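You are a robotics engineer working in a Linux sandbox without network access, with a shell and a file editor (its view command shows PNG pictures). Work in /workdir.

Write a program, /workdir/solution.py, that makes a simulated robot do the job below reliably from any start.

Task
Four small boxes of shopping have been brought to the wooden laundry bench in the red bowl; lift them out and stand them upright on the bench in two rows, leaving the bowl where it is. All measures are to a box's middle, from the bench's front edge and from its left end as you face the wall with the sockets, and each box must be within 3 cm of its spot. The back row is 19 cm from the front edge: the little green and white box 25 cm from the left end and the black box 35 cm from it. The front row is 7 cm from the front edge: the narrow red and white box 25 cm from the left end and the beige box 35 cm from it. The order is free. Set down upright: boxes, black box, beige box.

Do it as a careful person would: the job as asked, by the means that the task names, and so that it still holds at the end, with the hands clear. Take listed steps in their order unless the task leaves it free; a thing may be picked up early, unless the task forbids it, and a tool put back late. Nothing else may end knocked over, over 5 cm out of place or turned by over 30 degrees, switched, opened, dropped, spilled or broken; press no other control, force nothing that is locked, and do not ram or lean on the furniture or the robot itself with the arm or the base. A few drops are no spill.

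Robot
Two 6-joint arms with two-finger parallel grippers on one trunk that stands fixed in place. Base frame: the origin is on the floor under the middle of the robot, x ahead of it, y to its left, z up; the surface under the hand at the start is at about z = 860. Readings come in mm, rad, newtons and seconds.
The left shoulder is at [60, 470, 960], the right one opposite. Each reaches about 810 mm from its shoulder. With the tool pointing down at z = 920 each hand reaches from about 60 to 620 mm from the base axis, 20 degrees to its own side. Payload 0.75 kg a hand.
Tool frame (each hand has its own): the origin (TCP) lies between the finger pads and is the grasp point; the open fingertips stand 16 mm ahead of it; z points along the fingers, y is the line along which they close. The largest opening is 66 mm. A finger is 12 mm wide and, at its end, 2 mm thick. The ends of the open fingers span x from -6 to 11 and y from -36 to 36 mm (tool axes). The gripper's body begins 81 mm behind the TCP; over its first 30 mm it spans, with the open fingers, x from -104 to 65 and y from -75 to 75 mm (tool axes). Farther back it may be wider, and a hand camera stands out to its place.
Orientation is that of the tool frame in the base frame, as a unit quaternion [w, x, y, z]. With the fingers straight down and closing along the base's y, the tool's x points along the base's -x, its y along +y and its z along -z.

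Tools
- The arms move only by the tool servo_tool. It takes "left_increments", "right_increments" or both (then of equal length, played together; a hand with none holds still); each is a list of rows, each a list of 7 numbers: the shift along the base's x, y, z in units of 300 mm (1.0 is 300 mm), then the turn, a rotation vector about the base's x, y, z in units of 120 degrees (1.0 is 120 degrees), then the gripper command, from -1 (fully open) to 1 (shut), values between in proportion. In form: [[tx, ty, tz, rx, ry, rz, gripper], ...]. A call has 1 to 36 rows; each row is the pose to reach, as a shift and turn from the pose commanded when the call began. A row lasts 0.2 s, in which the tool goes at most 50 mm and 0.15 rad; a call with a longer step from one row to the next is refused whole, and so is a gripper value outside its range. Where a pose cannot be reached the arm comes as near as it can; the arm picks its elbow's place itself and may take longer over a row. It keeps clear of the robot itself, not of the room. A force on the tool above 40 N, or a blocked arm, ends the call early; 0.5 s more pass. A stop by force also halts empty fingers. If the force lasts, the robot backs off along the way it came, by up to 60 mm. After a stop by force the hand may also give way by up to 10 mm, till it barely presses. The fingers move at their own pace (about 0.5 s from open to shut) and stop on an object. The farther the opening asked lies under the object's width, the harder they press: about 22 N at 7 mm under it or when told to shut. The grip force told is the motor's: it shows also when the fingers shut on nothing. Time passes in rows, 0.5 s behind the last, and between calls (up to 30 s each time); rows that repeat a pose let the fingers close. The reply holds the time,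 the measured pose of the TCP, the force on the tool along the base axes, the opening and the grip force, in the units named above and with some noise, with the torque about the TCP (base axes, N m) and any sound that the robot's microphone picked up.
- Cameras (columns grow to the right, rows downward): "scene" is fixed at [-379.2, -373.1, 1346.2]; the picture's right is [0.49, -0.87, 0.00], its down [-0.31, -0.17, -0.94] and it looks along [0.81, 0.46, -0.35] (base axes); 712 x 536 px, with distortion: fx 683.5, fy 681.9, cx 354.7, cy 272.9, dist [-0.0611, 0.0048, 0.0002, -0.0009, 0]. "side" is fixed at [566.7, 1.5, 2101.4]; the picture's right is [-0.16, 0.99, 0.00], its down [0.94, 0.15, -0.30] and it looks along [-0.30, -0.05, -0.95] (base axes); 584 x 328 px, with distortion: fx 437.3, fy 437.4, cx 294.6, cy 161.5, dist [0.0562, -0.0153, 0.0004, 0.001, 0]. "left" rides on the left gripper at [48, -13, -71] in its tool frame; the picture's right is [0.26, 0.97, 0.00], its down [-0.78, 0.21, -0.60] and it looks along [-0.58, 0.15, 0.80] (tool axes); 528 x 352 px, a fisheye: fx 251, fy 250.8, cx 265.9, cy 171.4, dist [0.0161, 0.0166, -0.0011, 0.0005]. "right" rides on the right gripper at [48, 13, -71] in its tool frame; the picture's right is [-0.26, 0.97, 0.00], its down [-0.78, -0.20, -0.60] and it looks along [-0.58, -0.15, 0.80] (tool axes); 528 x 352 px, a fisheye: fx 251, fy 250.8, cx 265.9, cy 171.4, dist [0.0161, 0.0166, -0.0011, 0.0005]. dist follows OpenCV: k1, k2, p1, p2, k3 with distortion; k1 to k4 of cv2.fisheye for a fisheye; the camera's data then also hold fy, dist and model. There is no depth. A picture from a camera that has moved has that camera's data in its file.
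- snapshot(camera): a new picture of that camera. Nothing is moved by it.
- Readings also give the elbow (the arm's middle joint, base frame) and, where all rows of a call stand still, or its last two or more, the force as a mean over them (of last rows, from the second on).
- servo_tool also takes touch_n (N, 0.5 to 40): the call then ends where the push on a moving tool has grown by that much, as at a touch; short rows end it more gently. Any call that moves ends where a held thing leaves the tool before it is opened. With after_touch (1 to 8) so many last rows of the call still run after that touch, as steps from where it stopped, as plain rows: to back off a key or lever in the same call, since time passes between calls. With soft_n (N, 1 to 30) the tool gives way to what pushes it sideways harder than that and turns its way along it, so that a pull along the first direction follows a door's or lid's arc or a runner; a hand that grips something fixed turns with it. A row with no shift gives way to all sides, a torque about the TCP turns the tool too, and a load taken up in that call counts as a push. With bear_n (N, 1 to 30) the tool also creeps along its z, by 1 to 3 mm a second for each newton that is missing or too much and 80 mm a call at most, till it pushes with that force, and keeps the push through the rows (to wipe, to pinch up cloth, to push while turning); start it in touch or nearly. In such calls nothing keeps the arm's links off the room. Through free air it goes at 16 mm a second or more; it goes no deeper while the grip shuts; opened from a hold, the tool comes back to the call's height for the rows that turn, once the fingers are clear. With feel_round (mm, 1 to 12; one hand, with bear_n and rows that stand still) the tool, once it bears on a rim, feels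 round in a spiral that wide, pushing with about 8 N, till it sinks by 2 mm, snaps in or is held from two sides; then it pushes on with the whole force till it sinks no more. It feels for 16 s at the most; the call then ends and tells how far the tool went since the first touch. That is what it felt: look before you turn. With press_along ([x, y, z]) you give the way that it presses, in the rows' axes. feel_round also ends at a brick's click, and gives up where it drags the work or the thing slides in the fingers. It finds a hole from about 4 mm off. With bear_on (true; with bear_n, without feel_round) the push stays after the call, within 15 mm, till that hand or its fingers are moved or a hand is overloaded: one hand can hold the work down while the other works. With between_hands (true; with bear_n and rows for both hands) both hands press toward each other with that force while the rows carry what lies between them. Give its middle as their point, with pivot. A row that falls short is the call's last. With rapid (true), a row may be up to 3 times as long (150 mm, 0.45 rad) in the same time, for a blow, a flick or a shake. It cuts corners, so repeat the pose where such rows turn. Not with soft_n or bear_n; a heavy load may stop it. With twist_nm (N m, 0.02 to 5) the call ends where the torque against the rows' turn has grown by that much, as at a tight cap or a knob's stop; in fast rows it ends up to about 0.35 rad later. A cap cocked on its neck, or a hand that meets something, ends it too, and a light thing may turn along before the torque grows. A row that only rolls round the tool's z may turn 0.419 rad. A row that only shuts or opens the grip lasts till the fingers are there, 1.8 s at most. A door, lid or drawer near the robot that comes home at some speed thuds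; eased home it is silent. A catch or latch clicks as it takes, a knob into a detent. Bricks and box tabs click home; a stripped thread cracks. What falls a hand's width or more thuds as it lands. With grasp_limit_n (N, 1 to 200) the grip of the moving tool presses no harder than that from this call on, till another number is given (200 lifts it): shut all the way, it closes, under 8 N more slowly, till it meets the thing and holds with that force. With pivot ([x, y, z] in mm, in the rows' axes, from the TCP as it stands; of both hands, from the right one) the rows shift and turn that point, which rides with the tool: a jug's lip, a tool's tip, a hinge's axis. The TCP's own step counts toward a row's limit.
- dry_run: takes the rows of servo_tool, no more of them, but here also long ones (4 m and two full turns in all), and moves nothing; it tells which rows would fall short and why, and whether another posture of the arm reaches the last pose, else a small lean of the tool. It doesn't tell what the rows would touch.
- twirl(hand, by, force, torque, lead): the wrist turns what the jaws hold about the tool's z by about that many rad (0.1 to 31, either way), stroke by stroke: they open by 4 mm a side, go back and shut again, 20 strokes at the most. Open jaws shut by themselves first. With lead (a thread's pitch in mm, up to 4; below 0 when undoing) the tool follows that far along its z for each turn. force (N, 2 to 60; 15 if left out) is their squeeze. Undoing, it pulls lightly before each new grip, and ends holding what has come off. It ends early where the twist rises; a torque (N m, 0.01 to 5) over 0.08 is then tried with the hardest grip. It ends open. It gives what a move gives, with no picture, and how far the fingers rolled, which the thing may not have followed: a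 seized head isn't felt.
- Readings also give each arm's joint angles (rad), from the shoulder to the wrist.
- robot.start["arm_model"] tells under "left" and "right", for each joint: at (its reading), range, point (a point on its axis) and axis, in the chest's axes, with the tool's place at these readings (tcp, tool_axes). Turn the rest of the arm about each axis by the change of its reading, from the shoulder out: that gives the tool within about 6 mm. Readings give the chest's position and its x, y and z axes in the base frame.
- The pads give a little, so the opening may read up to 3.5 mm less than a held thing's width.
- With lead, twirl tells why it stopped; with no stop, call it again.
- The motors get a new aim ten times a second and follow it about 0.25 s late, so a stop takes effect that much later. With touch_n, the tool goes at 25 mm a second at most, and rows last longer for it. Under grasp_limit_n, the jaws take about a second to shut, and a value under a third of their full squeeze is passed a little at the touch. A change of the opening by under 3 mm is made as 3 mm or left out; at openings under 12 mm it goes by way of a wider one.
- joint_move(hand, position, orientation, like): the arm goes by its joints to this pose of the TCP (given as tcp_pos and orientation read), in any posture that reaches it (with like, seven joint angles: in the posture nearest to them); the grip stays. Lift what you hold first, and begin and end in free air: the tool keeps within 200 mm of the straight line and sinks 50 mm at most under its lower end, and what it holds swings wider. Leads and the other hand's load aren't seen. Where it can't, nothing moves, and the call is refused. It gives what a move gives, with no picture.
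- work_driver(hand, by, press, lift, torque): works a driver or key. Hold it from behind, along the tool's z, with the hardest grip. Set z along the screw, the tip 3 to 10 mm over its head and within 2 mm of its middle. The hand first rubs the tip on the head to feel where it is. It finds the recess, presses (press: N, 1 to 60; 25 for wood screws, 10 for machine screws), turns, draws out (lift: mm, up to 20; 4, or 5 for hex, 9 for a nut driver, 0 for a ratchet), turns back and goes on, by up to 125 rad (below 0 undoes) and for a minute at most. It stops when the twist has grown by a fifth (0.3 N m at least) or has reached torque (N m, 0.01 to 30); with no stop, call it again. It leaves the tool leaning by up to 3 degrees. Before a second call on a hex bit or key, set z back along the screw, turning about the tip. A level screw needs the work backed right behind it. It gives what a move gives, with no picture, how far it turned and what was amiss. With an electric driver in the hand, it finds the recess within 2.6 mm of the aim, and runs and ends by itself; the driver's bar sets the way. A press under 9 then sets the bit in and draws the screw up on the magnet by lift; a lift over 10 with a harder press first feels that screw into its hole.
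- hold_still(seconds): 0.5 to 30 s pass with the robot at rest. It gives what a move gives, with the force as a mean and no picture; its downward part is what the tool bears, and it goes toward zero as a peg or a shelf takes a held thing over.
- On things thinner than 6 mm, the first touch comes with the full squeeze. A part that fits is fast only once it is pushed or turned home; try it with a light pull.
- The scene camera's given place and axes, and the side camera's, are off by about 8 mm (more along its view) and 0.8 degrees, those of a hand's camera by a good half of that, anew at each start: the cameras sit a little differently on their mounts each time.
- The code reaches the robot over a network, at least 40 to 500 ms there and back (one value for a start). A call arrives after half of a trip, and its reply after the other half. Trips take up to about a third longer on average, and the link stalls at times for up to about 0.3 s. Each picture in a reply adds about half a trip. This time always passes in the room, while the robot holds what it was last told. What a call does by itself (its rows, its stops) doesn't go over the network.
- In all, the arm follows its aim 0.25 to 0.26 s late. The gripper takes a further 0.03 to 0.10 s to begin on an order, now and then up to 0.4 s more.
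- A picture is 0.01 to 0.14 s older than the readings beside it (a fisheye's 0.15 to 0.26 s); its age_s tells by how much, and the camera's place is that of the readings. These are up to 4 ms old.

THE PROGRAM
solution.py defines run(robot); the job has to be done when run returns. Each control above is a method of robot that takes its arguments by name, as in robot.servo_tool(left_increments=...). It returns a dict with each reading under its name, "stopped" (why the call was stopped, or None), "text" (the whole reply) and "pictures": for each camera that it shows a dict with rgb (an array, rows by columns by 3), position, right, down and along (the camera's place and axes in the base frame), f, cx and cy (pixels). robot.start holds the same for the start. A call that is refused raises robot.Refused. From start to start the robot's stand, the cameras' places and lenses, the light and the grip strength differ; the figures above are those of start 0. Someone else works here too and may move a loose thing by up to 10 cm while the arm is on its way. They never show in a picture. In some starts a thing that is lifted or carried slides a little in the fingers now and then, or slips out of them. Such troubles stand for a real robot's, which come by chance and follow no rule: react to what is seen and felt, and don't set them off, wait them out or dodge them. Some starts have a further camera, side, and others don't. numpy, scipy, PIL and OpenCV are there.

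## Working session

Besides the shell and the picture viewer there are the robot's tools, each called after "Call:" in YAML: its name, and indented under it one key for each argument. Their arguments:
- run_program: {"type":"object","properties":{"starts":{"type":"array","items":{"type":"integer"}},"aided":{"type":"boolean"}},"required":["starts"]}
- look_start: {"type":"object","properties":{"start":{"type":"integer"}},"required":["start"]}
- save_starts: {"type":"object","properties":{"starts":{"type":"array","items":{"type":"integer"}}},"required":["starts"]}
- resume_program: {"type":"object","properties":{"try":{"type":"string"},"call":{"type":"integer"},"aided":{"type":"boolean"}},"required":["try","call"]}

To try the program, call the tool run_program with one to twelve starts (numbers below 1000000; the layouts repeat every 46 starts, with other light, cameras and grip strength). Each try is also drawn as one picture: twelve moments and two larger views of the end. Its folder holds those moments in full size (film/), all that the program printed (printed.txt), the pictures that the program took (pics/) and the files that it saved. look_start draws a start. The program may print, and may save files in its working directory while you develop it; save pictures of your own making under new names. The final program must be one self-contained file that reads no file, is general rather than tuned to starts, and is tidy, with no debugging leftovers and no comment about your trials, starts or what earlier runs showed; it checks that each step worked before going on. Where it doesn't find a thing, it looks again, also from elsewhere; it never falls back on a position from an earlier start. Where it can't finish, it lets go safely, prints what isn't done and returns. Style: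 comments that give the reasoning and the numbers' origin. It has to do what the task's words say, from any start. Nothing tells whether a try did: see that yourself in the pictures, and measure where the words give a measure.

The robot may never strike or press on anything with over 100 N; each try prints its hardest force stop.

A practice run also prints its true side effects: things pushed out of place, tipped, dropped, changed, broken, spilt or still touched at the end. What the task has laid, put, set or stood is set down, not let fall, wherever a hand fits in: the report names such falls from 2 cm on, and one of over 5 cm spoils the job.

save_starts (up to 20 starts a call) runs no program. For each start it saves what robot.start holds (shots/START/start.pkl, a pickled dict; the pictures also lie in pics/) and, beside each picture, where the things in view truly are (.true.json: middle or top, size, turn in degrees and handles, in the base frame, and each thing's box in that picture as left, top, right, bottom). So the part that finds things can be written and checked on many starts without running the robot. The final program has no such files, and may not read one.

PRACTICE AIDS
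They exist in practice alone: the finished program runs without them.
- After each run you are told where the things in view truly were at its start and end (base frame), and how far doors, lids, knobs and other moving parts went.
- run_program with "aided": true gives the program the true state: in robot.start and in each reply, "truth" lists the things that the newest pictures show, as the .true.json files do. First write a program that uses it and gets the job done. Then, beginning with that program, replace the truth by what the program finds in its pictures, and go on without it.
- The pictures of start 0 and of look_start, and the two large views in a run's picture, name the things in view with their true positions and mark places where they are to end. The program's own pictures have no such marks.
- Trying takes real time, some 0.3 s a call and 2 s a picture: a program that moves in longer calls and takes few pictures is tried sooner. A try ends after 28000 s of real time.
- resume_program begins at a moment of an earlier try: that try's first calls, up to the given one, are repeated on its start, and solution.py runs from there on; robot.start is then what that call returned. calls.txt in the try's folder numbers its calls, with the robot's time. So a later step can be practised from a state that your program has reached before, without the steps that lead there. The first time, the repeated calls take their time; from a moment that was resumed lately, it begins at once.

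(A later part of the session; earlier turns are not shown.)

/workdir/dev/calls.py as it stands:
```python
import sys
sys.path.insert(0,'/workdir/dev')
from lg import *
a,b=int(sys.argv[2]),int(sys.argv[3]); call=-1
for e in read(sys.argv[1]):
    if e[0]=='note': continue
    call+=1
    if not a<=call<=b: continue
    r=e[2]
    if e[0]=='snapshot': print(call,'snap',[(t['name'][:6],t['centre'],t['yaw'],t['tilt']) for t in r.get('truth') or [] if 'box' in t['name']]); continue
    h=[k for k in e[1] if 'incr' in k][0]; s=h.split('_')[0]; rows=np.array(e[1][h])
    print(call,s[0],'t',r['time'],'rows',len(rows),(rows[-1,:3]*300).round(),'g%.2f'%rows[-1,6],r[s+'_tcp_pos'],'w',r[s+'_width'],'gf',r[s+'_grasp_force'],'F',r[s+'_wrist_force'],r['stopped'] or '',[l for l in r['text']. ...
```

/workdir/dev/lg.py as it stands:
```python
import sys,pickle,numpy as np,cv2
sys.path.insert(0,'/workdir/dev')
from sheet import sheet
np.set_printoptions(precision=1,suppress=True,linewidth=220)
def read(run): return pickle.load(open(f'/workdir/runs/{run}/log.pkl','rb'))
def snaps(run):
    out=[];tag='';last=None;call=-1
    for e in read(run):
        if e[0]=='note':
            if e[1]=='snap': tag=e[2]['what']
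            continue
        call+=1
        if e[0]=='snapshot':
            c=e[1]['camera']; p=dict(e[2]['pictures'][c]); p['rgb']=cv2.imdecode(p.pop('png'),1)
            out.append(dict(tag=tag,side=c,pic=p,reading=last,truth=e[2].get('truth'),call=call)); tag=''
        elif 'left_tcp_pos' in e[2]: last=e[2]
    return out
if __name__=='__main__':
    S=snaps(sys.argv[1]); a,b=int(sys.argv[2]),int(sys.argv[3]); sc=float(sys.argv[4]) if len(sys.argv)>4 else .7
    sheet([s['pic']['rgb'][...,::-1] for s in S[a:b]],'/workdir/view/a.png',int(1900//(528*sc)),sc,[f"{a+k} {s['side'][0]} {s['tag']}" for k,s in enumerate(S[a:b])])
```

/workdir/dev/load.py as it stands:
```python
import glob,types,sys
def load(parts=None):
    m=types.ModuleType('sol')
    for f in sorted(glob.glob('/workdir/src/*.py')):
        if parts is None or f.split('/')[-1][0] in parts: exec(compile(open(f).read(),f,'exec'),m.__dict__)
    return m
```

```bash
cd /workdir; cat src/f_belief.py src/g_motion.py
```

```text
# ---------------------------------------------------------------- knowing where things are

# The spreads of an arm's errors.  Its pose is reckoned from the motors, so the true one
# differs by an offset in each joint (largest at the wrist), by the place of the arm's
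# foot, by the seat of the hand, and by a part that changes with posture and load.
ARM_SPREAD = np.r_[np.radians([0.7, 1.5, 2, 3, 3, 3]), [3.5] * 3, [2] * 3, [0.018] * 3,
                   [1.5] * 3, [0.011] * 3]
PASSING = slice(15, 21)
MOVED = 130.0                        # someone may move a thing by up to 10 cm
PLANAR = np.eye(6)[[0, 1, 5]]        # the twists of a thing that stays on its support


class Hand:
    """Where an arm's tool and camera truly are, given where they are read."""

    def __init__(self, side, start):
        self.side, self.linkage = side, Linkage(side, start)
        self.errors = np.zeros(len(ARM_SPREAD))
        self.looked_from = read_tool(start, side)
        picture = Picture(start["pictures"][side])
        self.read_mount = inverse(self.looked_from) @ picture.read_pose
        # The camera sits some millimetres off its given place; its view of the fingers tells how.
        fingers = finger_outline(start[side + "_width"])
        fit = Fit(3, Overlay(picture, fingers, 1, lambda u: inverse(self.read_mount) @ pose(4 * u)))
        self.mount = inverse(fit.frame) if fit.quality > 0.5 else self.read_mount

    def error_twists(self, read):
        """The tool's twist for a unit of each error, one to a column."""
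        in_hand = np.kron(np.eye(2), read[:3, :3])
        return np.hstack([self.linkage.joint_twists(read), np.eye(6, 3), in_hand, in_hand])

    def riding_twists(self, read, frame):
        """The same for a frame that rides with the tool."""
        twists = self.error_twists(read)
        twists[:3] += np.cross(twists[3:].T, frame[:3, 3] - read[:3, 3]).T
        return twists

    def true(self, read):
        return displaced(read, self.error_twists(read) @ self.errors)

    def read(self, true):
        """The reading at which the tool is truly at the given pose."""
        read = true
        for _ in range(2):
            read = displaced(true, -self.error_twists(read) @ self.errors)
        return read


def read_tool(reading, side):
    w, x, y, z = reading[side + "_orientation"]
    return pose(reading[side + "_tcp_pos"], Rotation.from_quat([x, y, z, w]).as_matrix())


def distinct(frames, count, gap):
    """The first so many frames that lie over gap from each earlier one."""
    for _ in range(count):
        if len(frames):
            yield frames[0]
            frames = frames[apart(frames, frames[0], 30) > gap]


class View:
    """A picture, with the hand that took it and the best guess at its camera's true pose."""

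    def __init__(self, hand, data, opening):
        self.hand, self.picture = hand, Picture(data)
        self.read = self.picture.read_pose @ inverse(hand.read_mount)
        mask_fingers(self.picture, inverse(hand.mount), opening)
        self.update()

    def update(self):
        self.camera = self.hand.true(self.read) @ self.hand.mount
        self.eye, self.to_camera = self.camera[:3, 3], inverse(self.camera)

    def outline(self, world, thing, frames):
        """The thing's outline, and which points of it show when it is at each frame."""
        outline = thing.outline(carry(inverse(frames), self.eye[None]).reshape(-1, 3).mean(axis=0))
        shown = outline.facing(self.to_camera @ frames)
        return outline, shown * world.in_sight(self.eye, carry(frames, outline.points), thing)

    def label_contrast(self, world, box):
        """About 1 where the label shows the box's z to point to its top, -1 if to its foot."""
        level, hue = BANDS[box.name]
        across, height = grid(np.linspace(-0.3, 0.3, 7), (level, -level)).T
        contrast = 0.0
        for x, y in ((1, 0), (-1, 0), (0, 1), (0, -1)):
            points = carry(box.frame, np.c_[x / 2 + y * across, y / 2 + x * across, height] * box.size)
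            sight = self.eye - points.mean(axis=0)
            if sight @ box.frame[:3, :2] @ [x, y] > 0.25 * np.linalg.norm(sight):
                pixels = self.picture.project(carry(self.to_camera, points))
                shows = sample(self.picture.free, pixels) * world.in_sight(self.eye, points, box)
                band, mirrored = (sample(self.picture.log, pixels) @ hue).reshape(-1, 2).T
                contrast += np.mean((band - mirrored) * shows.reshape(-1, 2).min(axis=1))
        return contrast


def likeliest(world, views, thing, guesses):
    """The few distinct guesses that have the thing's colour and lie best on edges."""
    patch, colours = thing.colours(guesses[0])
    if thing.frame is not None:
        guesses = guesses[apart(guesses, thing.frame) < MOVED]
    likeness = [view.picture.likeness(carry(view.to_camera @ guesses, patch), colours) for view in views]
    guesses = guesses[np.max(likeness, axis=0) > 0.7]
    merit = np.zeros(len(guesses))
    for view, first in itertools.product(views, range(0, len(guesses), 1000)):
        some = guesses[first:first + 1000]
        outline, shown = view.outline(world, thing, some)
        merit[first:first + 1000] += support(view.picture, outline, view.to_camera @ some, shown, 4)
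    return distinct(guesses[np.argsort(-merit)], 4, 18)


class Belief:
    """A Kalman filter over the arms' errors and the place and yaw of each thing."""

    def __init__(self, world, hands):
        self.world, self.hands = world, hands
        ends = np.cumsum([0] + [len(ARM_SPREAD)] * len(hands) + [3] * len(world.things))
        self.slots = {owner: np.arange(a, b)
                      for owner, a, b in zip([*hands, *world.things], ends, ends[1:])}
        self.cover = np.eye(ends[-1])
        for hand in hands:
            # The errors turn the tool by degrees, yet shift it by only some 5 mm.
            cover, shift = np.diag(ARM_SPREAD ** 2), hand.error_twists(hand.looked_from)[:3]
            gain = cover @ shift.T @ inverse(shift @ cover @ shift.T + 7 ** 2 * np.eye(3))
            self.cover[np.ix_(self.slots[hand], self.slots[hand])] = cover - gain @ shift @ cover

    def tied(self, thing, frame, hand, read, spread):
        """The covariance once the thing is known only from this hand, to so many mm."""
        cover, its, own = self.cover.copy(), self.slots[thing], self.slots[hand]
        link = PLANAR @ hand.riding_twists(read, frame)
        cover[its] = link @ cover[own]
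        cover[:, its] = cover[:, own] @ link.T
        cover[its, its] += np.square([spread, spread, spread / 50])
        return cover

    def put(self, box, frame, hand, read):
        """The hand has left or found the box at this frame, give or take a few mm."""
        box.frame, box.doubted, self.cover = frame, False, self.tied(box, frame, hand, read, 4)

    def age(self, view):
        """The passing part of an arm's error is forgotten over a move of some 150 mm."""
        hand, slot = view.hand, self.slots[view.hand][PASSING]
        kept = np.exp(-(apart(view.read, hand.looked_from, 200) + 10) / 150)
        hand.errors[PASSING] *= kept
        self.cover[slot] *= kept
        self.cover[:, slot] *= kept
        self.cover[slot, slot] += (1 - kept ** 2) * ARM_SPREAD[PASSING] ** 2
        hand.looked_from = view.read

    def take_in(self, view, searching):
        """Learn from a view, and search it for any wanted things; returns what it shows plainly."""
        self.age(view)
        view.update()
        seen = []
        for thing in self.world.things:
            sighting = None
            if thing in searching and thing.wanted():
                sighting = self.search(view, thing)
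            elif not thing.wanted():
                sighting = Sighting(self, view, thing, thing.frame, self.cover)
                thing.doubted = sighting.refuted()
            if sighting and sighting.good():
                self.adopt(sighting)
                view.update()
                seen += [thing] * sighting.plain()
        return seen

    def search(self, view, thing):
        """The best sighting of the thing anywhere, if there is a sure one."""
        sightings = [Sighting(self, view, thing, guess, self.tied(thing, guess, view.hand, view.read, 8))
                     for guess in likeliest(self.world, [view], thing, thing.guesses(self.world))]
        return max((sighting for sighting in sightings if sighting.sure()),
                   key=lambda sighting: sighting.fit.merit(), default=None)

    def recover(self, views, box):
        """Find a box that may have fallen over.  That takes views from several sides."""
        best, least = None, 18           # what chance edges gather stays under this merit
        for attitude in (*UPRIGHT, *LYING[:2]):
            # Left free to lean on something, an outline also fits print better: that counts less.
            for guess, (spread, worth) in itertools.product(
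                    likeliest(self.world, views, box, box.guesses(self.world, attitude)),
                    (((5, 5, 0, 0, 0, 0.12), 1), ((6, 6, 5, 0.15, 0.15, 0.12), 0.7))):
                fit = Fit(6, *(Overlay(view.picture, *view.outline(self.world, box, guess),
                                       lambda u, eye=view.to_camera: eye @ displaced(guess, u * spread))
                               for view in views))
                if fit.quality > 0.5 and worth * fit.merit(0.35) > least:
                    best, least = displaced(guess, fit.deviations * spread), worth * fit.merit(0.35)
        if best is not None:
            self.put(box, best, views[-1].hand, views[-1].read)
            # Only a plain label shows that a box stands on its head.
            if sum(view.label_contrast(self.world, box) for view in views) < -0.6 * best[2, 2]:
                box.frame = best @ pose(axes=HEADLONG[0])

    def adopt(self, sighting):
        sighting.thing.frame, sighting.thing.doubted = sighting.guess, False
        change = sighting.ways @ sighting.fit.deviations
        self.cover = sighting.cover - sighting.ways @ (np.eye(6) - sighting.fit.cover) @ sighting.ways.T
        for hand in self.hands:
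            hand.errors += change[self.slots[hand]]
        for thing in self.world.things:
            if thing.frame is not None:
                thing.frame = displaced(thing.frame, change[self.slots[thing]] @ PLANAR)


class Sighting:
    """A thing's outline fitted to a view, starting from a guess at its frame."""

    def __init__(self, belief, view, thing, guess, cover):
        self.thing, self.guess, self.cover = thing, guess, cover
        hand, own, its = view.hand, belief.slots[view.hand], belief.slots[thing]
        twists = hand.error_twists(view.read)
        # How each unknown moves the thing in the camera's eye; from that, the six
        # independent ways in which the belief may be off and have it show here.
        effect = np.zeros((6, len(cover)))
        effect[:, own], effect[:, its] = -hand.riding_twists(view.read, guess), PLANAR.T
        self.ways = cover @ effect.T @ inverse(np.linalg.cholesky(effect @ cover @ effect.T)).T

        def frames_at(deviations):
            change = deviations @ self.ways.T
            tools = displaced(view.read, (hand.errors + change[..., own]) @ twists.T)
            return inverse(tools @ hand.mount) @ displaced(guess, change[..., its] @ PLANAR)

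        self.fit = Fit(6, Overlay(view.picture, *view.outline(belief.world, thing, guess), frames_at))
        patch, colours = thing.colours(guess)
        self.likeness = view.picture.likeness(carry(self.fit.frame, patch), colours)
        # A top that is seen nearly edge-on shows only gloss, or what lies behind it.
        sight = view.eye - carry(guess, patch).mean(axis=0)
        if sight[2] < 0.25 * np.linalg.norm(sight):
            self.likeness = 0.5

    # A true outline mostly gathers a quality of 0.6 to 0.85, a false one 0.5 at most.

    def good(self):
        """Enough to learn from, where the thing is expected."""
        least = 0.45 if self.likeness > 0.3 else 0.6         # gloss may hide the colour
        return (self.fit.points >= 10 and self.fit.quality > least
                and np.linalg.norm(self.fit.deviations) < 5.5)

    def plain(self):
        """Enough to confirm that the thing stands where it is expected."""
        return bool(self.good() and self.fit.points >= 16 and self.fit.quality > 0.5)

    def sure(self):
        """Enough to find the thing where it was not expected."""
        return self.good() and self.fit.points >= 20 and self.fit.quality > 0.56 and self.likeness > 0.75

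    def refuted(self):
        """The thing ought to show, and does not."""
        return self.fit.points >= self.thing.telling and self.fit.quality < 0.33


def seen_in_hand(picture, mount, box, held, down):
    """A held box's frame in the tool's, from a picture; down is in the tool's frame too."""
    to_camera = inverse(mount)

    def fitted(guess):
        # Between the pads it is free only along x and z, and about y.
        spread = np.array([3, 0.7, 4, 0.015, 0.06, 0.015])
        return Fit(6, Overlay(picture, box.edges, box.edges.facing(to_camera @ guess),
                              lambda u: to_camera @ displaced(np.eye(4), u * spread) @ guess))

    best, par = fitted(held), 0.45       # so near the camera, chance edges are strong as well
    if best.quality < 0.62:
        # It may have swung and sunk to anywhere that leaves some of it between the pads:
        # the best of a coarse grid of such poses are each tried again on a fine one.
        guesses = held[None]
        for shifts, swings, blur in ((range(-44, 45, 4), range(-54, 55, 6), 5),
                                     ((-2, 0, 2), (-3, 0, 3), 2)):
            steps = grid(shifts, [0], shifts, [0], np.radians(swings), [0])
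            guesses = displaced(guesses[:300, None], steps).reshape(-1, 4, 4)
            tips = carry(inverse(guesses), np.array([[3, 0, 13.0]]))[:, 0]
            guesses = guesses[(rounded_distance(tips, box.size / 2) < 5)
                              & ((guesses - held)[:, :3, 3] @ down > -5)]
            frames = to_camera @ guesses
            merit = support(picture, box.edges, frames, box.edges.facing(frames), blur, par)
            guesses = guesses[np.argsort(-merit)]
        rival = max(map(fitted, distinct(guesses, 5, 10)), key=lambda fit: fit.merit(par))
        if rival.merit(par) > max(best.merit(par), 0) + 3:
            best = rival
    return mount @ best.frame if best.points >= 12 and best.quality > par else held


# ---------------------------------------------------------------- moving

GRIP_N = 12              # holds these light boxes with a wide margin, and dents no carton


class Stopped(Exception):
    """A step did not go as it should; the argument says how."""


class Blocked(Stopped):
    """The robot stopped a move for the force that it read."""


class Arm(Hand):
    """Moves one arm; its methods take true poses of the tool."""

    def __init__(self, robot, side):
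        super().__init__(side, robot.start)
        self.robot, self.reading = robot, robot.start
        self.command = self.measured()
        self.opening = OPEN

    def measured(self):
        return read_tool(self.reading, self.side)

    def tool(self):
        return self.true(self.measured())

    def width(self):
        return self.reading[self.side + "_width"]

    def view(self):
        data = self.robot.snapshot(camera=self.side)["pictures"][self.side]
        return View(self, data, self.width())

    def play(self, commands, step, rest=2):
        """Send the commands, at most step mm to a row, and rest there so many rows."""
        # The straighter the arm, the larger the force that its friction and haste read as.
        slack = self.linkage.reach - np.linalg.norm(self.linkage.stretch(np.array(commands)), axis=1)
        rows = between([self.command, *commands], min(step, 15 + slack.min() / 4), 0.12)[1:]
        rows = np.concatenate([rows, np.repeat(rows[-1:], rest, axis=0)])
        for part in np.array_split(rows, len(rows) // 36 + 1):
            # The servo's units are 300 mm and 120 degrees; its gripper runs from 1 (shut) to -1.
            twists = twist_to(part, self.command) / np.repeat([300, np.radians(120)], 3)
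            increments = np.c_[twists, np.full(len(part), 1 - 2 * self.opening / OPEN)]
            self.reading = self.robot.servo_tool(
                **{self.side + "_increments": increments.tolist()}, grasp_limit_n=GRIP_N)
            self.command = part[-1]
            if self.reading["stopped"] or "out of reach" in self.reading["text"]:
                # After either, the robot counts the next rows from where the tool has got to.
                self.command = self.measured()
                if "left the tool" in (self.reading["stopped"] or ""):
                    raise Stopped(f"a box slipped out of the {self.side} hand")
                if self.reading["stopped"]:
                    raise Blocked(f"the {self.side} arm was {self.reading['stopped']}")
                return

    def follow(self, path, step=20):
        """Go along a path; the lead that the command has over the soft arm fades out."""
        for tries_left in (2, 1, 0):
            lead = twist_to(self.command, self.measured())
            fading = np.maximum(1 - np.arange(1, len(path) + 1)[:, None] / min(len(path), 5), 0)
            reads = displaced(np.array([self.read(tool) for tool in path]), fading * lead)
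            try:
                return self.play(self.linkage.leant_in(reads, spare=5), step)
            except Blocked:
                # Friction alone can read as the 40 N that stop a move: try the rest slowly.
                if not tries_left:
                    raise
                path, step = path[np.argmin(apart(path, self.tool(), 100)):], 7

    def step_to(self, tool):
        """Make a short move from where the tool is read, which makes up for sag and friction."""
        miss = twist_to(self.read(tool), self.measured())
        command = displaced(self.command, miss)
        # Sag and friction take up to 25 mm and 4 degrees; a longer lead would press on something.
        lead = twist_to(command, self.read(tool))
        for part, most in ((lead[:3], 32), (lead[3:], 0.11)):
            part *= min(1, most / np.linalg.norm(part))
        self.play([self.linkage.leant_in(displaced(self.read(tool), lead), spare=5)], 10)

    def grip(self, opening):
        """Open or shut the fingers; under a force limit they take about a second."""
        self.opening = opening
        self.play([self.command], 10, rest=6)

    def travel(self, tool):
        """Take the empty hand up to the travelling height, across, and down to the pose."""
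        for _ in range(2):
            here = self.tool()
            ends = [raised(end, max(TRAVEL_Z - end[2, 3], 0)) for end in (here, tool)]
            path = self.linkage.leant_in(between([here, *ends, tool], 30, 0.11))
            if not self.linkage.reaches(path[1:]).all():
                # The short way round would take the wrist past a stop: go by its middle.
                middle = (ends[0][:3, 3] + ends[1][:3, 3]) / 2
                dx, dy, _ = middle - self.linkage.shoulder
                ends.insert(1, pose(middle, hand_axes(np.arctan2(dy, dx), 0.2)))
                path = self.linkage.leant_in(between([here, *ends, tool], 30, 0.11))
            self.follow(path[1:], 40)
            if apart(self.tool(), tool) < 30:
                return
        raise Stopped(f"the {self.side} hand did not get to where it was sent")

    def withdraw(self, distance):
        """Draw the open hand back along its fingers."""
        here = self.tool()
        self.follow(self.linkage.leant_in(between([here, backed(here, distance)]))[1:])


def viewpoint(target, distance, yaw, slant):
    """The tool's pose from which its camera sees target at this slant from the vertical."""
    # The camera rides at (48, -71) in the tool's x and z.  A sight line 18 degrees off the
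    # fingers' direction passes midway between their tips and the picture's upper edge.
    off = np.radians(18)
    axes = hand_axes(np.radians(yaw), np.radians(slant) - off)
    sight = np.array([-np.sin(off), 0, np.cos(off)])
    return pose(np.asarray(target) - axes @ (np.array([48, 0, -71]) + distance * sight), axes)
```

```bash
cd /workdir; cat src/h_job.py; cat dev/logger.py; cat dev/dropper2.py
```

```text
# ---------------------------------------------------------------- doing the job

ON_SPOT = 13.0           # of the 30 mm allowed, the rest is left for errors of measurement
NEAR = 52.0              # backed off this far, the fingertips are still clear of a box's top


class Job:
    def __init__(self, robot):
        self.world = World()
        self.left, self.right = self.arms = [Arm(robot, side) for side in ("left", "right")]
        self.belief = Belief(self.world, self.arms)

    # ---- looking

    def look(self, arm):
        return self.belief.take_in(arm.view(), searching=())

    def view_of(self, arm, target, distance, yaw, slant=0):
        """A view of a place from as near that slant as the arm manages; None if from none."""
        for tried in sorted((4, 12, 20, 30, 40), key=lambda other: abs(other - slant)):
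            tool = viewpoint(target, distance, yaw, tried)
            if arm.linkage.reaches(tool[None])[0] and self.has_room(arm, tool):
                self.make_way_for(arm)
                arm.travel(tool)
                return arm.view()
        return None

    def look_at(self, arm, target, distance, yaw, searching=()):
        """Look at a place from steeply above; returns what is seen."""
        view = self.view_of(arm, target, distance, yaw)
        return self.belief.take_in(view, searching) if view else []

    def has_room(self, arm, tool):
        if self.world.bowl.wanted() or self.world.bench.wanted():
            # The way down is known to be free only over the bare end of the bench.
            return tool[2, 3] > RIM_Z + 40 or arm is self.left
        return arm.linkage.room(self.world, tool[None], arm.opening)[0] > AMPLE_ROOM

    def make_way_for(self, arm):
        """The other hand waits high up before its own shoulder, clear of the work."""
        other = self.left if arm is self.right else self.right
        x, y, _ = other.linkage.shoulder
        rest = pose((x + 250, 0.9 * y, TRAVEL_Z + 40), hand_axes(0, 0.1))
        if apart(other.tool(), rest) > 50:
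            other.travel(rest)

    def find_bench(self):
        bench = self.world.bench
        for y, yaw in itertools.product((260, 380, 140, 500), (0, -50)):
            if bench not in self.look_at(self.left, (290, y, BENCH_Z), 340, yaw, [bench]):
                continue
            # From other heights and sides a tilt of the hand can be told from a shift.
            inside = carry(bench.frame, np.array([[75.0, -75, 0]]))[0]
            if sum(bench in self.look_at(self.left, inside, distance, turned)
                   for distance, turned in ((200, -75), (200, 30), (320, -40))) >= 2:
                return
            bench.frame = None
        raise Stopped("the bench's corner was not found")

    def find_bowl(self):
        bowl = self.world.bowl
        for y, yaw in itertools.product((-200, -340, -60), (0, 50)):
            if bowl not in self.look_at(self.right, (350, y, RIM_Z - 50), 290, yaw, [bowl]):
                continue
            middle = bowl.frame[:3, 3] + [0, 0, 100]
            if sum(bowl in self.look_at(self.right, middle, distance, turned, self.world.boxes)
                   for distance, turned in ((280, 0), (250, 50), (250, 90))) >= 2:
                return
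            for thing in (bowl, *self.world.boxes):
                thing.frame = None
        raise Stopped("the bowl was not found")

    def survey(self, place):
        """Look at a place from above and, for the labels, aslant; search it for wanted boxes."""
        arm, inward = (self.left, -1) if place[1] > 0 else (self.right, 1)
        views = []
        for yaw, slant in ((-30, 30), (20, 4), (80, 30), (50, 20), (-5, 20), (110, 12)):
            if len(views) < 3 and (view := self.view_of(arm, place, 260, inward * yaw, slant)):
                self.belief.take_in(view, searching=())
                views.append(view)
        for box in self.world.boxes:
            if box.wanted() and len(views) > 1:
                self.belief.recover(views, box)

    def find_boxes(self):
        """Look for the boxes that are wanted: where they last were, then everywhere."""
        for box in self.world.known_boxes():
            if box.doubted:
                self.survey(box.frame[:3, 3])
            if box.doubted:
                box.frame = None
        rows = carry(self.world.bench.frame, grid([130], (-300, -420, -150), [40]))
        for place in (self.world.bowl.frame[:3, 3] + [0, 0, 60], *rows):
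            if any(box.wanted() for box in self.world.boxes):
                self.survey(place)

    # ---- handling

    def left_over(self):
        """The boxes that are not known to have been stood on their spots."""
        return [box for box in self.world.boxes
                if box.wanted() or not (box.set_down and box.upright())
                or apart(box.frame, self.world.spots(box)[0]) > ON_SPOT]

    def check_way(self, arm, box, transfer, must_see):
        """Look on the way to a box, and stop if it or what is round it has been moved."""
        if box not in self.look(arm) and must_see:
            box.doubted = True
        for thing in self.world.things:
            if thing.doubted and thing.frame is not None:
                raise Stopped(f"{thing} is not where it was")
        if transfer.room(self.world, box) < LEAST_ROOM - 3:
            raise Stopped(f"there is too little room at {box}")

    def reach_for(self, arm, box, transfer):
        """Bring the open fingers round the box, looking again at each stage."""
        arm.opening = transfer.opening
        arm.travel(way_out(arm.linkage, box.frame @ transfer.grip)[-1])
        self.check_way(arm, box, transfer, must_see=False)
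        hover = arm.linkage.leant_in(backed(box.frame @ transfer.grip, BACK_OFF))
        arm.follow(between([arm.tool(), hover])[1:])
        self.check_way(arm, box, transfer, must_see=True)
        for distance in (64, NEAR):
            arm.step_to(backed(box.frame @ transfer.grip, distance))
        for _ in range(5):
            self.check_way(arm, box, transfer, must_see=True)
            aim = backed(box.frame @ transfer.grip, NEAR)
            miss = twist_to(arm.tool(), aim).reshape(2, 3) @ aim[:3, :3]
            # The narrowest play is 8 mm a side; a twist about the fingers uses it up too.
            if abs(miss[0, 1]) + 15 * abs(miss[1, 2]) < 3.5 and abs(miss[0, 0]) < 7:
                break
            arm.step_to(aim)
        else:
            raise Stopped(f"the fingers did not line up with {box}")
        for distance in (36, 18, 0, 0):
            if apart(arm.tool(), box.frame @ transfer.grip) > 6:
                arm.step_to(backed(box.frame @ transfer.grip, distance))
        self.look(arm)
        if box.doubted or apart(arm.tool(), box.frame @ transfer.grip) > 12:
            raise Stopped(f"the fingers did not get round {box}")

    def pinch(self, arm, box):
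        """Shut the fingers on the box; returns its frame in the tool's."""
        held = inverse(arm.tool()) @ box.frame
        box.doubted, box.set_down = True, False      # till it is seen to stand again
        arm.grip(0)
        # The pads centre the box between them and square it to their faces.
        held = squared(held, [0, 1, 0])
        held[1, 3] = 0
        self.check_hold(arm, box, held)
        return held

    def check_hold(self, arm, box, held):
        # The pads give a little, so the opening reads up to 3.5 mm under the box's width.
        if not -6 < arm.width() - np.abs(held[1, :3]) @ box.size < 4:
            raise Stopped(f"{box} is not in the fingers")

    def look_at_load(self, arm, box, held):
        """The box's frame in the tool's, as it is now: it may have slid or swung."""
        self.check_hold(arm, box, held)
        return seen_in_hand(arm.view().picture, arm.mount, box, held, -arm.tool()[2, :3])

    def carry_to(self, arm, box, held, place):
        """Lift the box and take it to just over the place; returns how it is held, and the place."""
        for leg in range(5):
            path, _ = way_across(self.world, arm.linkage, box, inverse(held), arm.tool() @ held, place)
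            if path is None:
                raise Blocked(f"there is no way on with {box}")
            # The first leg ends at the top of the lift, the others 28 mm over the place.
            heights = (path @ held)[:, 2, 3]
            high = np.flatnonzero(heights > min(heights.max() - 3, place[2, 3] + 28))
            arm.follow(path[1:(high[-1] if leg else np.argmax(heights > heights.max() - 3)) + 1])
            before, held = held, self.look_at_load(arm, box, held)
            frame = arm.tool() @ held
            rest = self.world.settled(box, frame)
            if apart(held, before) > 16 and apart(frame, rest, 50) < 12:
                return held, rest        # it has slid down till it rests: grip it anew
            if not leg and rounded_distance(inverse(held)[:3, 3], box.size / 2) > 0:
                # It hangs by the fingertips: put it back, and as it hangs if it will stay up so.
                place = box.frame
                if min(frame[2, 2], place[2, 2]) > 0.96:
                    over = (box.height(frame) - box.height(place)) / 2
                    return held, raised(pose(place[:3, 3], frame[:3, :3]), over)
            if apart(held, before, 70) > 16:
                place = plan_landing(self.world, arm.linkage, box, inverse(held), frame, place)
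            elif leg:
                break
        return held, place

    def set_down(self, arm, box, held, place):
        """Set the held box down at the place, let go and draw back."""
        over, fallen = (arm.tool() @ held)[2, 3] - place[2, 3], not box.upright()
        # The last step goes a little too deep, so that the box is not let fall.
        for height in (22, 12, 4, -3, -3, -3):
            with contextlib.suppress(Blocked):       # by the bench, or by friction alone
                arm.step_to(raised(place, min(height, max(over, 4))) @ inverse(held))
            frame = arm.tool() @ held
            if height < 0 and frame[2, 3] - place[2, 3] < 5:
                break
        self.check_hold(arm, box, held)
        arm.grip(min(OPEN, arm.width() + 28))
        box.set_down = True
        self.belief.put(box, self.world.settled(box, frame), arm, arm.measured())
        arm.withdraw(BACK_OFF)
        # A box that had fallen is looked over once more, to be sure of its top end.
        box.doubted = box not in self.look(arm) or fallen

    def deliver(self, arm, box, held, goal):
        """Set the held box down at its goal; failing that where it came from, or right below."""
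        for place in (goal, box.frame):
            try:
                held, place = self.carry_to(arm, box, held, place)
                break
            except Blocked as reason:
                print(f"Turning back with {box}: {reason}.")
                held = self.look_at_load(arm, box, held)
                place = self.world.settled(box, arm.tool() @ held)
        self.set_down(arm, box, held, place)

    def tip_up(self, arm, box, tipping):
        """Press on the flat box and roll it up; the fingertips are just over it."""
        for _ in range(3):
            if apart(arm.tool(), box.frame @ tipping.grip) > 2:
                arm.step_to(box.frame @ tipping.grip)
                self.check_way(arm, box, tipping, must_see=False)
        box.doubted, box.set_down = True, False      # till it is seen how it has come to rest
        draw, push = np.array([tipping.draw, tipping.push]) @ box.frame[:3, :3].T
        # The soft arm presses with about 1 N for each mm that it is sent too deep.
        arm.step_to(raised(box.frame @ tipping.grip, -tipping.HOVER - 1))
        arm.play([raised(arm.command, -4)], 4)
        # Friction makes the hand trail, so it is drawn on bit by bit till it has come far enough.
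        start = arm.tool()
        for _ in range(16):
            if twist_to(arm.tool(), start)[:3] @ draw < 0.95 * draw @ draw:
                arm.play([pose(draw / 7) @ arm.command], 4, rest=0)
        arm.play([pose(push) @ arm.command], 25)
        box.frame = tipping.place
        arm.withdraw(BACK_OFF)

    def move(self, box, transfer):
        arm = self.left if transfer.linkage is self.left.linkage else self.right
        # The bench's place gets surer with every look, and the box's goal goes with it.
        goal = inverse(self.world.bench.frame) @ transfer.place
        self.make_way_for(arm)
        try:
            self.reach_for(arm, box, transfer)
            if isinstance(transfer, Tipping):
                self.tip_up(arm, box, transfer)
            else:
                self.deliver(arm, box, self.pinch(arm, box), self.world.bench.frame @ goal)
        except Stopped as reason:
            print(f"Trying again: {reason}.")
            if arm.opening == 0:
                # What has slipped out lies somewhere under the hand.
                box.frame = self.world.settled(box, pose(arm.tool()[:3, 3], box.frame[:3, :3]))
            arm.grip(transfer.opening)
            if self.world.room(arm.tool()[None, :3, 3])[0] < 45:
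                arm.withdraw(BACK_OFF)

    def check_rows(self):
        """See each box, together with the bench's edges, from two sides or more."""
        middle = carry(self.world.bench.frame, np.array([[130.0, -290, 70]]))[0]
        seen = []
        for yaw in (-90, -30, 20):
            if not set(self.world.boxes) <= set(seen) or yaw < 0:
                seen += self.look_at(self.left, middle, 280, yaw)
        for box in self.world.boxes:
            box.doubted |= box not in seen

    def work(self):
        self.find_bench()
        second_looks = 2
        # Four boxes take up to eight transfers; twice as many again allow for mishaps.
        for _ in range(24):
            if self.world.bowl.wanted():
                self.find_bowl()
            self.find_boxes()
            waiting = [box for box in self.left_over() if not box.wanted()]
            if not self.left_over():
                self.check_rows()
                if not self.left_over():
                    return
            elif move := next_move(self.world, [arm.linkage for arm in self.arms], waiting):
                self.move(*move)
            elif second_looks:
                second_looks -= 1
                for box in waiting:
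                    box.doubted = True
            else:
                raise Stopped("what is left was not found, or has no safe grip")
        raise Stopped("too many tries")


def run(robot):
    job = Job(robot)
    try:
        job.work()
    except (Stopped, robot.Refused) as reason:
        print(f"Not done ({reason}). Not on its spot: {', '.join(map(str, job.left_over()))}.")
    else:
        print("All four boxes stand on their spots.")


# ---- development logging
import pickle as _pickle, traceback as _tb, sys as _sys
_LOG=[]
def NOTE(tag,**k): _LOG.append(('note',tag,k))
def _slim(r):
    r=dict(r); r['pictures']={c:{**{k:v for k,v in p.items() if k!='rgb'},'png':cv2.imencode('.png',p['rgb'])[1]} for c,p in r.get('pictures',{}).items()}
    return r
class _Rec:
    def __init__(s,robot): s._r=robot; s.start=robot.start; s.Refused=robot.Refused; _LOG.append(('start',{},_slim(robot.start)))
    def __getattr__(s,n):
        f=getattr(s._r,n)
        def g(**k):
            r=f(**k); _LOG.append((n,k,_slim(r))); return r
        return g
_SIGHT=[]
def _wrap(cls,name,before=None,after=None):
    f=getattr(cls,name)
    def g(*a,**k):
        who=_sys._getframe(1).f_code.co_name
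        if before: before(who,*a,**k)
        r=f(*a,**k)
        if after: after(who,r,*a,**k)
        return r
    setattr(cls,name,g)
def _stack():
    f=_sys._getframe(2); o=[]
    while f:
        if f.f_code.co_name not in('g','<genexpr>','look','look_at','view_of','_stack'): o.append(f.f_code.co_name)
        if f.f_code.co_name in('move','work'): break
        f=f.f_back
    return '<'.join(o[:2])
_wrap(Sighting,'__init__',after=lambda who,r,s,*a:_SIGHT.append((s.thing.name,int(s.fit.points),float(s.fit.quality),float(s.likeness),float(np.linalg.norm(s.fit.deviations)),who in('search','<listcomp>'),bool(s.good()))))
def _looked(who,r,job,view,*a,**k):
    arm=view.hand
    NOTE('look',where=_stack(),side=arm.side,seen=[t.name for t in r],sight=list(_SIGHT),frames={t.name:t.frame for t in job.world.things},doubted=[t.name for t in job.world.things if t.doubted and t.frame is not None],tool=arm.tool(),mount=arm.mount,camera=arm.true(arm.looked_from)@arm.mount,errors=arm.errors.copy()); _SIGHT.clear()
_wrap(Belief,'take_in',after=_looked)
_wrap(Belief,'recover',before=lambda who,B,views,box:NOTE('search',box=box.name,frames={t.name:t.frame for t in B.world.things},cameras=[v.camera for v in views],widths=[v.hand.width() for v in views],mount=views[0].hand.mount),after=lambda who,r,B,views,box:NOTE('recover',box=box.name,frame=None if box.wanted() else box.frame,votes=[] if box.wanted() else [v.label_contrast(B.world,box) for v in views]))
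_wrap(Arm,'step_to',after=lambda who,r,arm,T:NOTE('step',where=who,side=arm.side,miss=twist_to(arm.tool(),T),local=(twist_to(arm.tool(),T).reshape(2,3)@T[:3,:3]).ravel(),lead=twist_to(arm.command,arm.measured())))
_wrap(Job,'move',before=lambda who,job,box,tr:NOTE('transfer',box=box.name,side=tr.linkage.side,room=tr.room(job.world,box),take=box.frame@tr.grip,put=tr.place@tr.grip))
_wrap(Job,'look_at_load',after=lambda who,r,job,arm,box,held,*a:NOTE('hand',box=box.name,side=arm.side,before=held,after=r,tool=arm.tool(),mount=arm.mount,width=arm.width()))
_wrap(Stopped,'__init__',after=lambda who,r,s,*a:NOTE('stopped',why=str(a),where=who))
_run=run
def run(robot):
    try: _run(_Rec(robot))
    except Exception: print(_tb.format_exc())
    finally: _pickle.dump(_LOG,open('log.pkl','wb'))


# ---- development: let the wide boxes go on the way, to practise the recovery
_rng=np.random.default_rng(); _play=Arm.play; _DROPS={'black':0,'beige':0}; _NOW=[None]; _move=Job.move
def _note_move(self,box,tr):
    _NOW[0]=box.name; print('move',box.name,type(tr).__name__,tr.linkage.side,'from',box.frame[:3,3].round(),'up',box.frame[2,:3].round(2),'to',tr.place[:3,3].round(),'up',tr.place[2,:3].round(1),'merit %.0f'%tr.merit,'t',self.left.reading['time'] if tr.linkage.side=='left' else self.right.reading['time'])
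    return _move(self,box,tr)
Job.move=_note_move
def _drop_play(self,commands,step,rest=2):
    if self.opening==0 and len(commands)>6 and _DROPS.get(_NOW[0],9)<1 and _rng.random()<0.6:
        rows=between([self.command,*commands],20,0.12)[1:36]; k=int(_rng.integers(1,len(rows))); part=rows[:k+2]
        if part[k-1][2,3]>1040:
            _DROPS[_NOW[0]]+=1
            tw=twist_to(part,self.command)/np.repeat([300,np.radians(120)],3); g=np.ones(len(part)); g[k-1:]=1-2*min(OPEN,self.width()+8)/OPEN
            tw[k-1:,3:]+=np.minimum(np.arange(1,len(part)-k+2),2)[:,None]*0.0
            self.reading=self.robot.servo_tool(**{self.side+'_increments':np.c_[tw,g].tolist()},grasp_limit_n=GRIP_N); self.command=part[-1]
            raise Stopped(f'test drop at {part[k-1][:3,3].round()}')
    return _play(self,commands,step,rest)
Arm.play=_drop_play
```

```bash
cd /workdir; ls runs | tail -12; cat runs/026_start53/printed.txt | cut -c1-220; echo; cat runs/026_start54/printed.txt | cut -c1-220; cat dev/show.py | head -60
```

```text
021_start51
022_start51
023_start51
024_start49
025_start14
025_start19
026_start52
026_start53
026_start54
026_start55
026_start56
026_start57
move black Transfer right from [ 415. -157.  914.] up [0. 0. 1.] to [266.  93. 910.] up [0. 0. 1.] merit 13 t 48.1
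Trying again: test drop at [ 405. -154. 1054.].
move red Transfer right from [325. -68. 924.] up [0. 0. 1.] to [253. 108. 920.] up [0. 0. 1.] merit 20 t 113.6
move red Transfer left from [255. 109. 920.] up [ 0. -0.  1.] to [279. 177. 920.] up [0. 0. 1.] merit 21 t 28.7
move green Transfer right from [411. -64. 899.] up [0. 0. 1.] to [251.  93. 895.] up [0. 0. 1.] merit -5 t 224.5
move green Transfer left from [250.  92. 895.] up [-0. -0.  1.] to [397. 178. 895.] up [0. 0. 1.] merit 15 t 301.4
Not done (what is left was not found, or has no safe grip). Not on its spot: the black box, the beige box.

move black Transfer right from [ 404. -198.  914.] up [0. 0. 1.] to [249.  60. 910.] up [0. 0. 1.] merit 14 t 47.9
Trying again: test drop at [ 295.  -19. 1128.].
move black Tipping left from [379.  20. 885.] up [-1.  0.  0.] to [387.  94. 910.] up [-0.  0. -1.] merit 4 t 27.2
move black Transfer left from [387.  60. 910.] up [ 0.  0. -1.] to [276. 298. 895.] up [0. 1. 0.] merit 15 t 179.4
move black Transfer left from [277. 297. 895.] up [0. 1. 0.] to [390.  27. 910.] up [0. 0. 1.] merit 14 t 249.3
move red Transfer right from [ 313. -112.  924.] up [0. 0. 1.] to [271. 127. 920.] up [0. 0. 1.] merit 12 t 131.0
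move green Transfer right from [ 403. -112.  899.] up [0. 0. 1.] to [275.  -3. 895.] up [0. 0. 1.] merit 8 t 371.3
move green Transfer left from [276.  -2. 895.] up [0. 0. 1.] to [391. 126. 895.] up [0. 0. 1.] merit 9 t 325.4
move beige Transfer right from [ 312. -202.  914.] up [0. 0. 1.] to [270.  28. 910.] up [0. 0. 1.] merit 12 t 442.4
Trying again: test drop at [ 292. -103. 1129.].
move black Transfer left from [395.  26. 910.] up [0. 0. 1.] to [277. 238. 910.] up [0. 0. 1.] merit 22 t 492.2
move beige Transfer right from [ 298. -217.  899.] up [0. 1. 0.] to [335.  27. 895.] up [0. 1. 0.] merit 10 t 555.7
move beige Transfer left from [337.  25. 895.] up [ 0. -1. -0.] to [427. 327. 910.] up [0. 0. 1.] merit -7 t 688.6
move beige Transfer left from [427. 327. 910.] up [0. 0. 1.] to [270.  28. 910.] up [0. 0. 1.] merit 14 t 755.8
move black Transfer left from [275. 238. 910.] up [0. 0. 1.] to [391.  26. 910.] up [0. 0. 1.] merit 22 t 811.9
Trying again: a box slipped out of the left hand.
Not done (what is left was not found, or has no safe grip). Not on its spot: the black box.
import sys
sys.path.insert(0,'/workdir/dev')
from load import *
from lg import *
S=load('abcde')
NAMES={'black':'black dye box','red':'laces box','green':'floss box','beige':'plasters box'}
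def desc(T):
    y=T[:3,1]; yaw=np.degrees(np.arctan2(-y[0],y[1])); lean=np.degrees(np.arcsin(np.clip(-T[2,0],-1,1)))
    return f'{T[:3,3].round()} y{yaw:.0f} l{lean:.0f}'
K=np.array([1,1,1,57.3,57.3,57.3])
def lines(run):
    truth={};snap=-1;call=-1;t=0
    for e in read(run):
        if e[0]!='note':
            call+=1; t=e[2].get('time',t)
            if e[0]=='snapshot': snap+=1
            fresh={x['name']:x for x in e[2].get('truth') or []}; truth.update(fresh)
            if e[2].get('stopped') or 'out of reach' in e[2].get('text',''): yield 'x',f"   !! call {call} {(e[2].get('stopped') or 'out of reach')[:90]} "
            if 'heard' in e[2].get('text','') or 'sound' in e[2].get('text',''): yield 'x',f"   !! call {call} "+str([l for l in e[2]['text'].split('\n') if 'sound' in l or 'heard' in l])
            continue
        k=e[2]
        if e[1]=='look':
            o=''
            for n in k['seen']:
                f=k['frames'][n]
                if f is None: continue
                o+=f" {n}{(f[:2,3]-truth[NAMES[n]]['centre'][:2]).round()}" if n in NAMES and NAMES[n] in truth else f" {n}{f[:2,3].round()}"
            bad=' '.join(f"{'S' if x[5] else '?'}{x[0]}:{x[1]},q{x[2]:.2f},l{x[3]:.1f},d{x[4]:.0f}" for x in k['sight'] if (not x[6] and x[1]>20 and not x[5]) or (x[5] and x[6] and 'find' not in k['where']))
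            yield 'L' if k.get('doubted') else 'l',f"  #{snap} {k['side'][0]} {k['where']}:{o} {bad} {k.get('doubted') or ''}"
        if e[1]=='step': yield 's',f"      step {k['where']} miss {(k['local']*K).round(1)} dz {k['miss'][2]:.1f} lead {(k['lead']*K).round()}"
        if e[1]=='transfer': yield 't',f"[{call}] t={t:.0f} {k['box']} {k['side']} room {k['room']:.0f} {desc(k['take'])} -> {desc(k['put'])}"
        if e[1]=='hand':
            tr=truth.get(NAMES[k['box']]) if NAMES[k['box']] in fresh else None; f=k['tool']@k['after']
            yield 'H' if S.apart(k['after'],k['before'],70)>7 or (tr and (np.linalg.norm(f[:3,3]-tr['centre'])>10 or tr['tilt']>10)) else 'h',f"  #{snap} hand w{k['width']} change {(S.twist_to(k['after'],k['before'])*K).round(1)} tilt {np.degrees(np.arccos(min(1,abs(f[2,2])))):.0f}"+(f" err {(f[:3,3]-tr['centre']).round()} truetilt {tr['tilt']}" if tr else '')
        if e[1]=='recover':
            f=k['frame']; tr=truth.get(NAMES[k['box']])
            yield 'r',f"      recover {k['box']} true {tr and tr['centre']} tilt {tr and tr['tilt']} high {tr and np.diff(tr['foot_top_z'])} "+('NOT FOUND' if f is None else f"err {(f[:3,3]-tr['centre']).round() if tr else ''} up {f[2,:3].round(1)} votes {np.round(k['votes'],2).tolist()}")
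        if e[1]=='stopped': yield 'x',f"   ** [{call}] {k['why']}"
    yield 'x',f'end t={t:.0f} calls {call} pictures {snap+1}'
def pics(run,ids,scale=.9,out='a'):
    L=read(run); ims=[];snap=-1; w=S.World(); 
    for i,e in enumerate(L):
        if e[0]=='snapshot':
            snap+=1
            if snap not in ids: continue
            p=dict(list(e[2]['pictures'].values())[0]); p['rgb']=cv2.imdecode(p['png'],1); P=S.Picture(p)
            im=(255*(p['rgb'][...,::-1]/255.)**.7).astype(np.uint8).copy()
            n=L[i+1] if i+1<len(L) else ('',)
            def draw(o,F,c):
                for x in P.trace(F,o)[0][o.facing(F)>.1]: cv2.circle(im,(int(x[0]*16),int(x[1]*16)),16,c,-1,cv2.LINE_AA,4)
            if n[0]=='note' and n[1]=='look':
                k=n[2]
                for t in w.things:
                    f=k['frames'][t.name]
                    if f is not None: draw(t.outline((S.inverse(f)@k['camera'])[:3,3]),S.inverse(k['camera'])@f,(0,255,0) if t.name in k['seen'] else (255,0,255))
            if n[0]=='note' and n[1]=='hand': k=n[2]; draw(S.Box(k['box']).edges,S.inverse(k['mount'])@k['after'],(0,255,255))
            ims.append((im,snap))
    sheet([i for i,k in ims],f'/workdir/view/{out}.png',int(1910//(528*scale)),scale,[k for i,k in ims])
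if __name__=='__main__':
    if sys.argv[2]=='p':
```

```bash
cd /workdir; export OMP_NUM_THREADS=1; python3 dev/show.py 026_start54 txrHLh 2>&1 | tail -22 | cut -c1-230; echo; python3 dev/show.py 026_start53 txrHL | cut -c1-230; ls runs/026_start54 runs/026_start54/film
```

```text
  #104 hand w29.1 change [-2.2  0.  -1.7  0.   2.7 -0. ] tilt 1 err [-0.  1. 12.] truetilt 6
[336] t=812 black left room 22 [275. 238. 923.] y-90 l15 -> [391.  26. 923.] y-90 l15
   !! call 350 stopped in row 11 (left hand): the held thing left the tool; the commanded pose is now the 
   ** [350] ('a box slipped out of the left hand',)
  #110 l survey<find_boxes: bench[203. 378.] red[-0. -1.] green[ 1. -2.]  ['black']
  #111 l survey<find_boxes: bench[203. 378.] red[-0. -1.] green[ 1. -2.]  ['black']
  #112 l survey<find_boxes: bowl[ 355. -202.] red[-0. -1.] green[ 1. -2.] beige[-2. -2.]  ['black']
      recover black true [123.0, 245.0, 883.0] tilt 180 high [100.] NOT FOUND
      recover black true [123.0, 245.0, 883.0] tilt 180 high [100.] NOT FOUND
      recover black true [123.0, 245.0, 883.0] tilt 180 high [100.] NOT FOUND
      recover black true [123.0, 245.0, 883.0] tilt 180 high [100.] NOT FOUND
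      recover black true [123.0, 245.0, 883.0] tilt 180 high [100.] NOT FOUND
      recover black true [123.0, 245.0, 883.0] tilt 180 high [100.] NOT FOUND
      recover black true [123.0, 245.0, 883.0] tilt 180 high [100.] NOT FOUND
      recover black true [123.0, 245.0, 883.0] tilt 180 high [100.] NOT FOUND
      recover black true [123.0, 245.0, 883.0] tilt 180 high [100.] NOT FOUND
      recover black true [123.0, 245.0, 883.0] tilt 180 high [100.] NOT FOUND
      recover black true [123.0, 245.0, 883.0] tilt 180 high [100.] NOT FOUND
      recover black true [123.0, 245.0, 883.0] tilt 180 high [100.] NOT FOUND
      recover black true [123.0, 245.0, 883.0] tilt 180 high [100.] NOT FOUND
   ** [441] ('what is left was not found, or has no safe grip',)
end t=1183 calls 441 pictures 149

[18] t=48 black right room 15 [ 415. -157.  938.] y91 l15 -> [266.  93. 934.] y75 l15
   ** [31] ('test drop at [ 405. -154. 1054.]',)
  #12 r survey<find_boxes: bowl[ 369. -156.] green[10. -7.] beige[10. -7.]  ['black']
  #13 r survey<find_boxes: bowl[ 370. -155.] red[10. -7.] green[10. -7.] beige[10. -6.]  ['black']
  #14 r survey<find_boxes: bowl[ 369. -156.] bench[210. 428.] beige[10. -6.]  ['black']
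      recover black true [386.0, -164.0, 914.0] tilt 0 high [100.] err [ 9. -6. -0.] up [0. 0. 1.] votes [0.27, 0.0, 0.0]
[38] t=114 red right room 21 [325. -68. 953.] y90 l25 -> [253. 108. 949.] y75 l25
  #19 hand w49.0 change [-2.6 -0.1 -0.5  0.1  0.7 -0.1] tilt 2 err [ 9. -4. -0.] truetilt 2
  #20 hand w49.0 change [-0.  -0.1  0.3 -0.1  0.5 -0. ] tilt 3 err [11. -3.  1.] truetilt 2
[61] t=188 red left room 22 [255. 109. 936.] y-16 l15 -> [279. 177. 936.] y-90 l15
[86] t=266 green right room 11 [411. -64. 924.] y90 l10 -> [251.  93. 920.] y60 l10
[111] t=353 green left room 18 [250.  92. 904.] y60 l5 -> [397. 178. 904.] y90 l5
  #43 r survey<find_boxes: bowl[ 365. -152.]  ['black', 'beige']
  #44 r survey<find_boxes: bowl[ 365. -152.]  ['black', 'beige']
  #45 r survey<find_boxes: bowl[ 364. -152.] bench[207. 428.]  ['black', 'beige']
      recover black true [386.0, -164.0, 914.0] tilt 0 high [100.] err [ 5. -2. -0.] up [0. 0. 1.] votes [0.86, 0.0, -0.02]
      recover beige true [315.0, -150.0, 914.0] tilt 0 high [100.] err [ 6. -3. -0.] up [0. 0. 1.] votes [0.0, 0.0, 0.03]
  #46 r survey<find_boxes: bowl[ 364. -152.]  ['black', 'beige']
  #47 r survey<find_boxes: bowl[ 364. -152.]  ['black', 'beige']
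  #48 r survey<find_boxes: bowl[ 364. -152.] bench[207. 428.]  ['black', 'beige']
      recover black true [386.0, -164.0, 914.0] tilt 0 high [100.] err [ 4. -3. -0.] up [0. 0. 1.] votes [0.48, 0.0, -0.0]
      recover beige true [315.0, -150.0, 914.0] tilt 0 high [100.] err [ 6. -4. -0.] up [0. 0. 1.] votes [0.0, 0.0, 0.01]
   ** [149] ('what is left was not found, or has no safe grip',)
end t=524 calls 149 pictures 49
runs/026_start54:
calls.txt
film
film.png
log.pkl
pics
printed.txt
solution.py

runs/026_start54/film:
00_0s.png
01_27s.png
02_101s.png
03_131s.png
04_200s.png
05_262s.png
06_369s.png
07_463s.png
08_655s.png
09_825s.png
10_1086s.png
11_1184s.png
```

```bash
cd /workdir; python3 - <<'E'
from PIL import Image
a=[Image.open(f'runs/026_start54/film/{n}') for n in ('09_825s.png','11_1184s.png')]+[Image.open('runs/026_start53/film/'+sorted(__import__('os').listdir('runs/026_start53/film'))[-1])]
print([x.size for x in a])
W=sum(x.width for x in a); im=Image.new('RGB',(W,a[0].height)); x=0
for i in a: im.paste(i,(x,0)); x+=i.width
im.thumbnail((1900,900)); im.save('view/a.png')
E
python3 dev/calls.py 026_start54 346 352 | cut -c1-250
```

```text
[(640, 400), (640, 400), (640, 400)]
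346 l t 832.7 rows 4 [ -1.  -6. -17.] g-1.00 [274.4, 242.7, 937.1] w 66.0 gf 0.0 F [2.1, -0.9, 7.0]  ["left joints allow a turn about the tool's z of: [2.094, -3.84]"]
347 l t 834.2 rows 4 [ -0.  -4. -16.] g-1.00 [273.7, 238.3, 921.4] w 66.0 gf 0.0 F [3.2, -0.7, 7.4]  ["left joints allow a turn about the tool's z of: [2.094, -3.84]"]
348 snap [('laces ', [271.0, 126.0, 920.0], -90.0, 0), ('floss ', [388.0, 129.0, 895.0], 90.0, 0), ('black ', [274.0, 239.0, 910.0], -90.0, 0), ('plaste', [272.0, 25.0, 910.0], 90.0, 0)]
349 l t 838.1 rows 7 [0. 0. 0.] g1.00 [273.4, 238.2, 919.6] w 48.6 gf 9.7 F [3.0, -1.8, 6.7]  ["left joints allow a turn about the tool's z of: [2.094, -3.84]"]
350 l t 841.6 rows 17 [  1.   3. 179.] g1.00 [273.3, 241.9, 1032.0] w 27.6 gf 0.0 F [-0.1, 1.8, -1.0] stopped in row 11 (left hand): the held thing left the tool; the commanded pose is now the measured one ["left joints allow a turn about the tool's 
351 l t 844.1 rows 7 [0. 0. 0.] g-1.00 [273.3, 241.9, 1032.0] w 66.0 gf 0.0 F [-0.7, 1.4, -1.3]  ["left joints allow a turn about the tool's z of: [2.094, -3.84]"]
352 l t 849.9 rows 25 [-54. -32.  45.] g-1.00 [218.6, 209.8, 1075.5] w 66.0 gf 0.0 F [-3.4, 10.3, -8.5]  ["left joints allow a turn about the tool's z of: [4.712, -1.222]"]
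```

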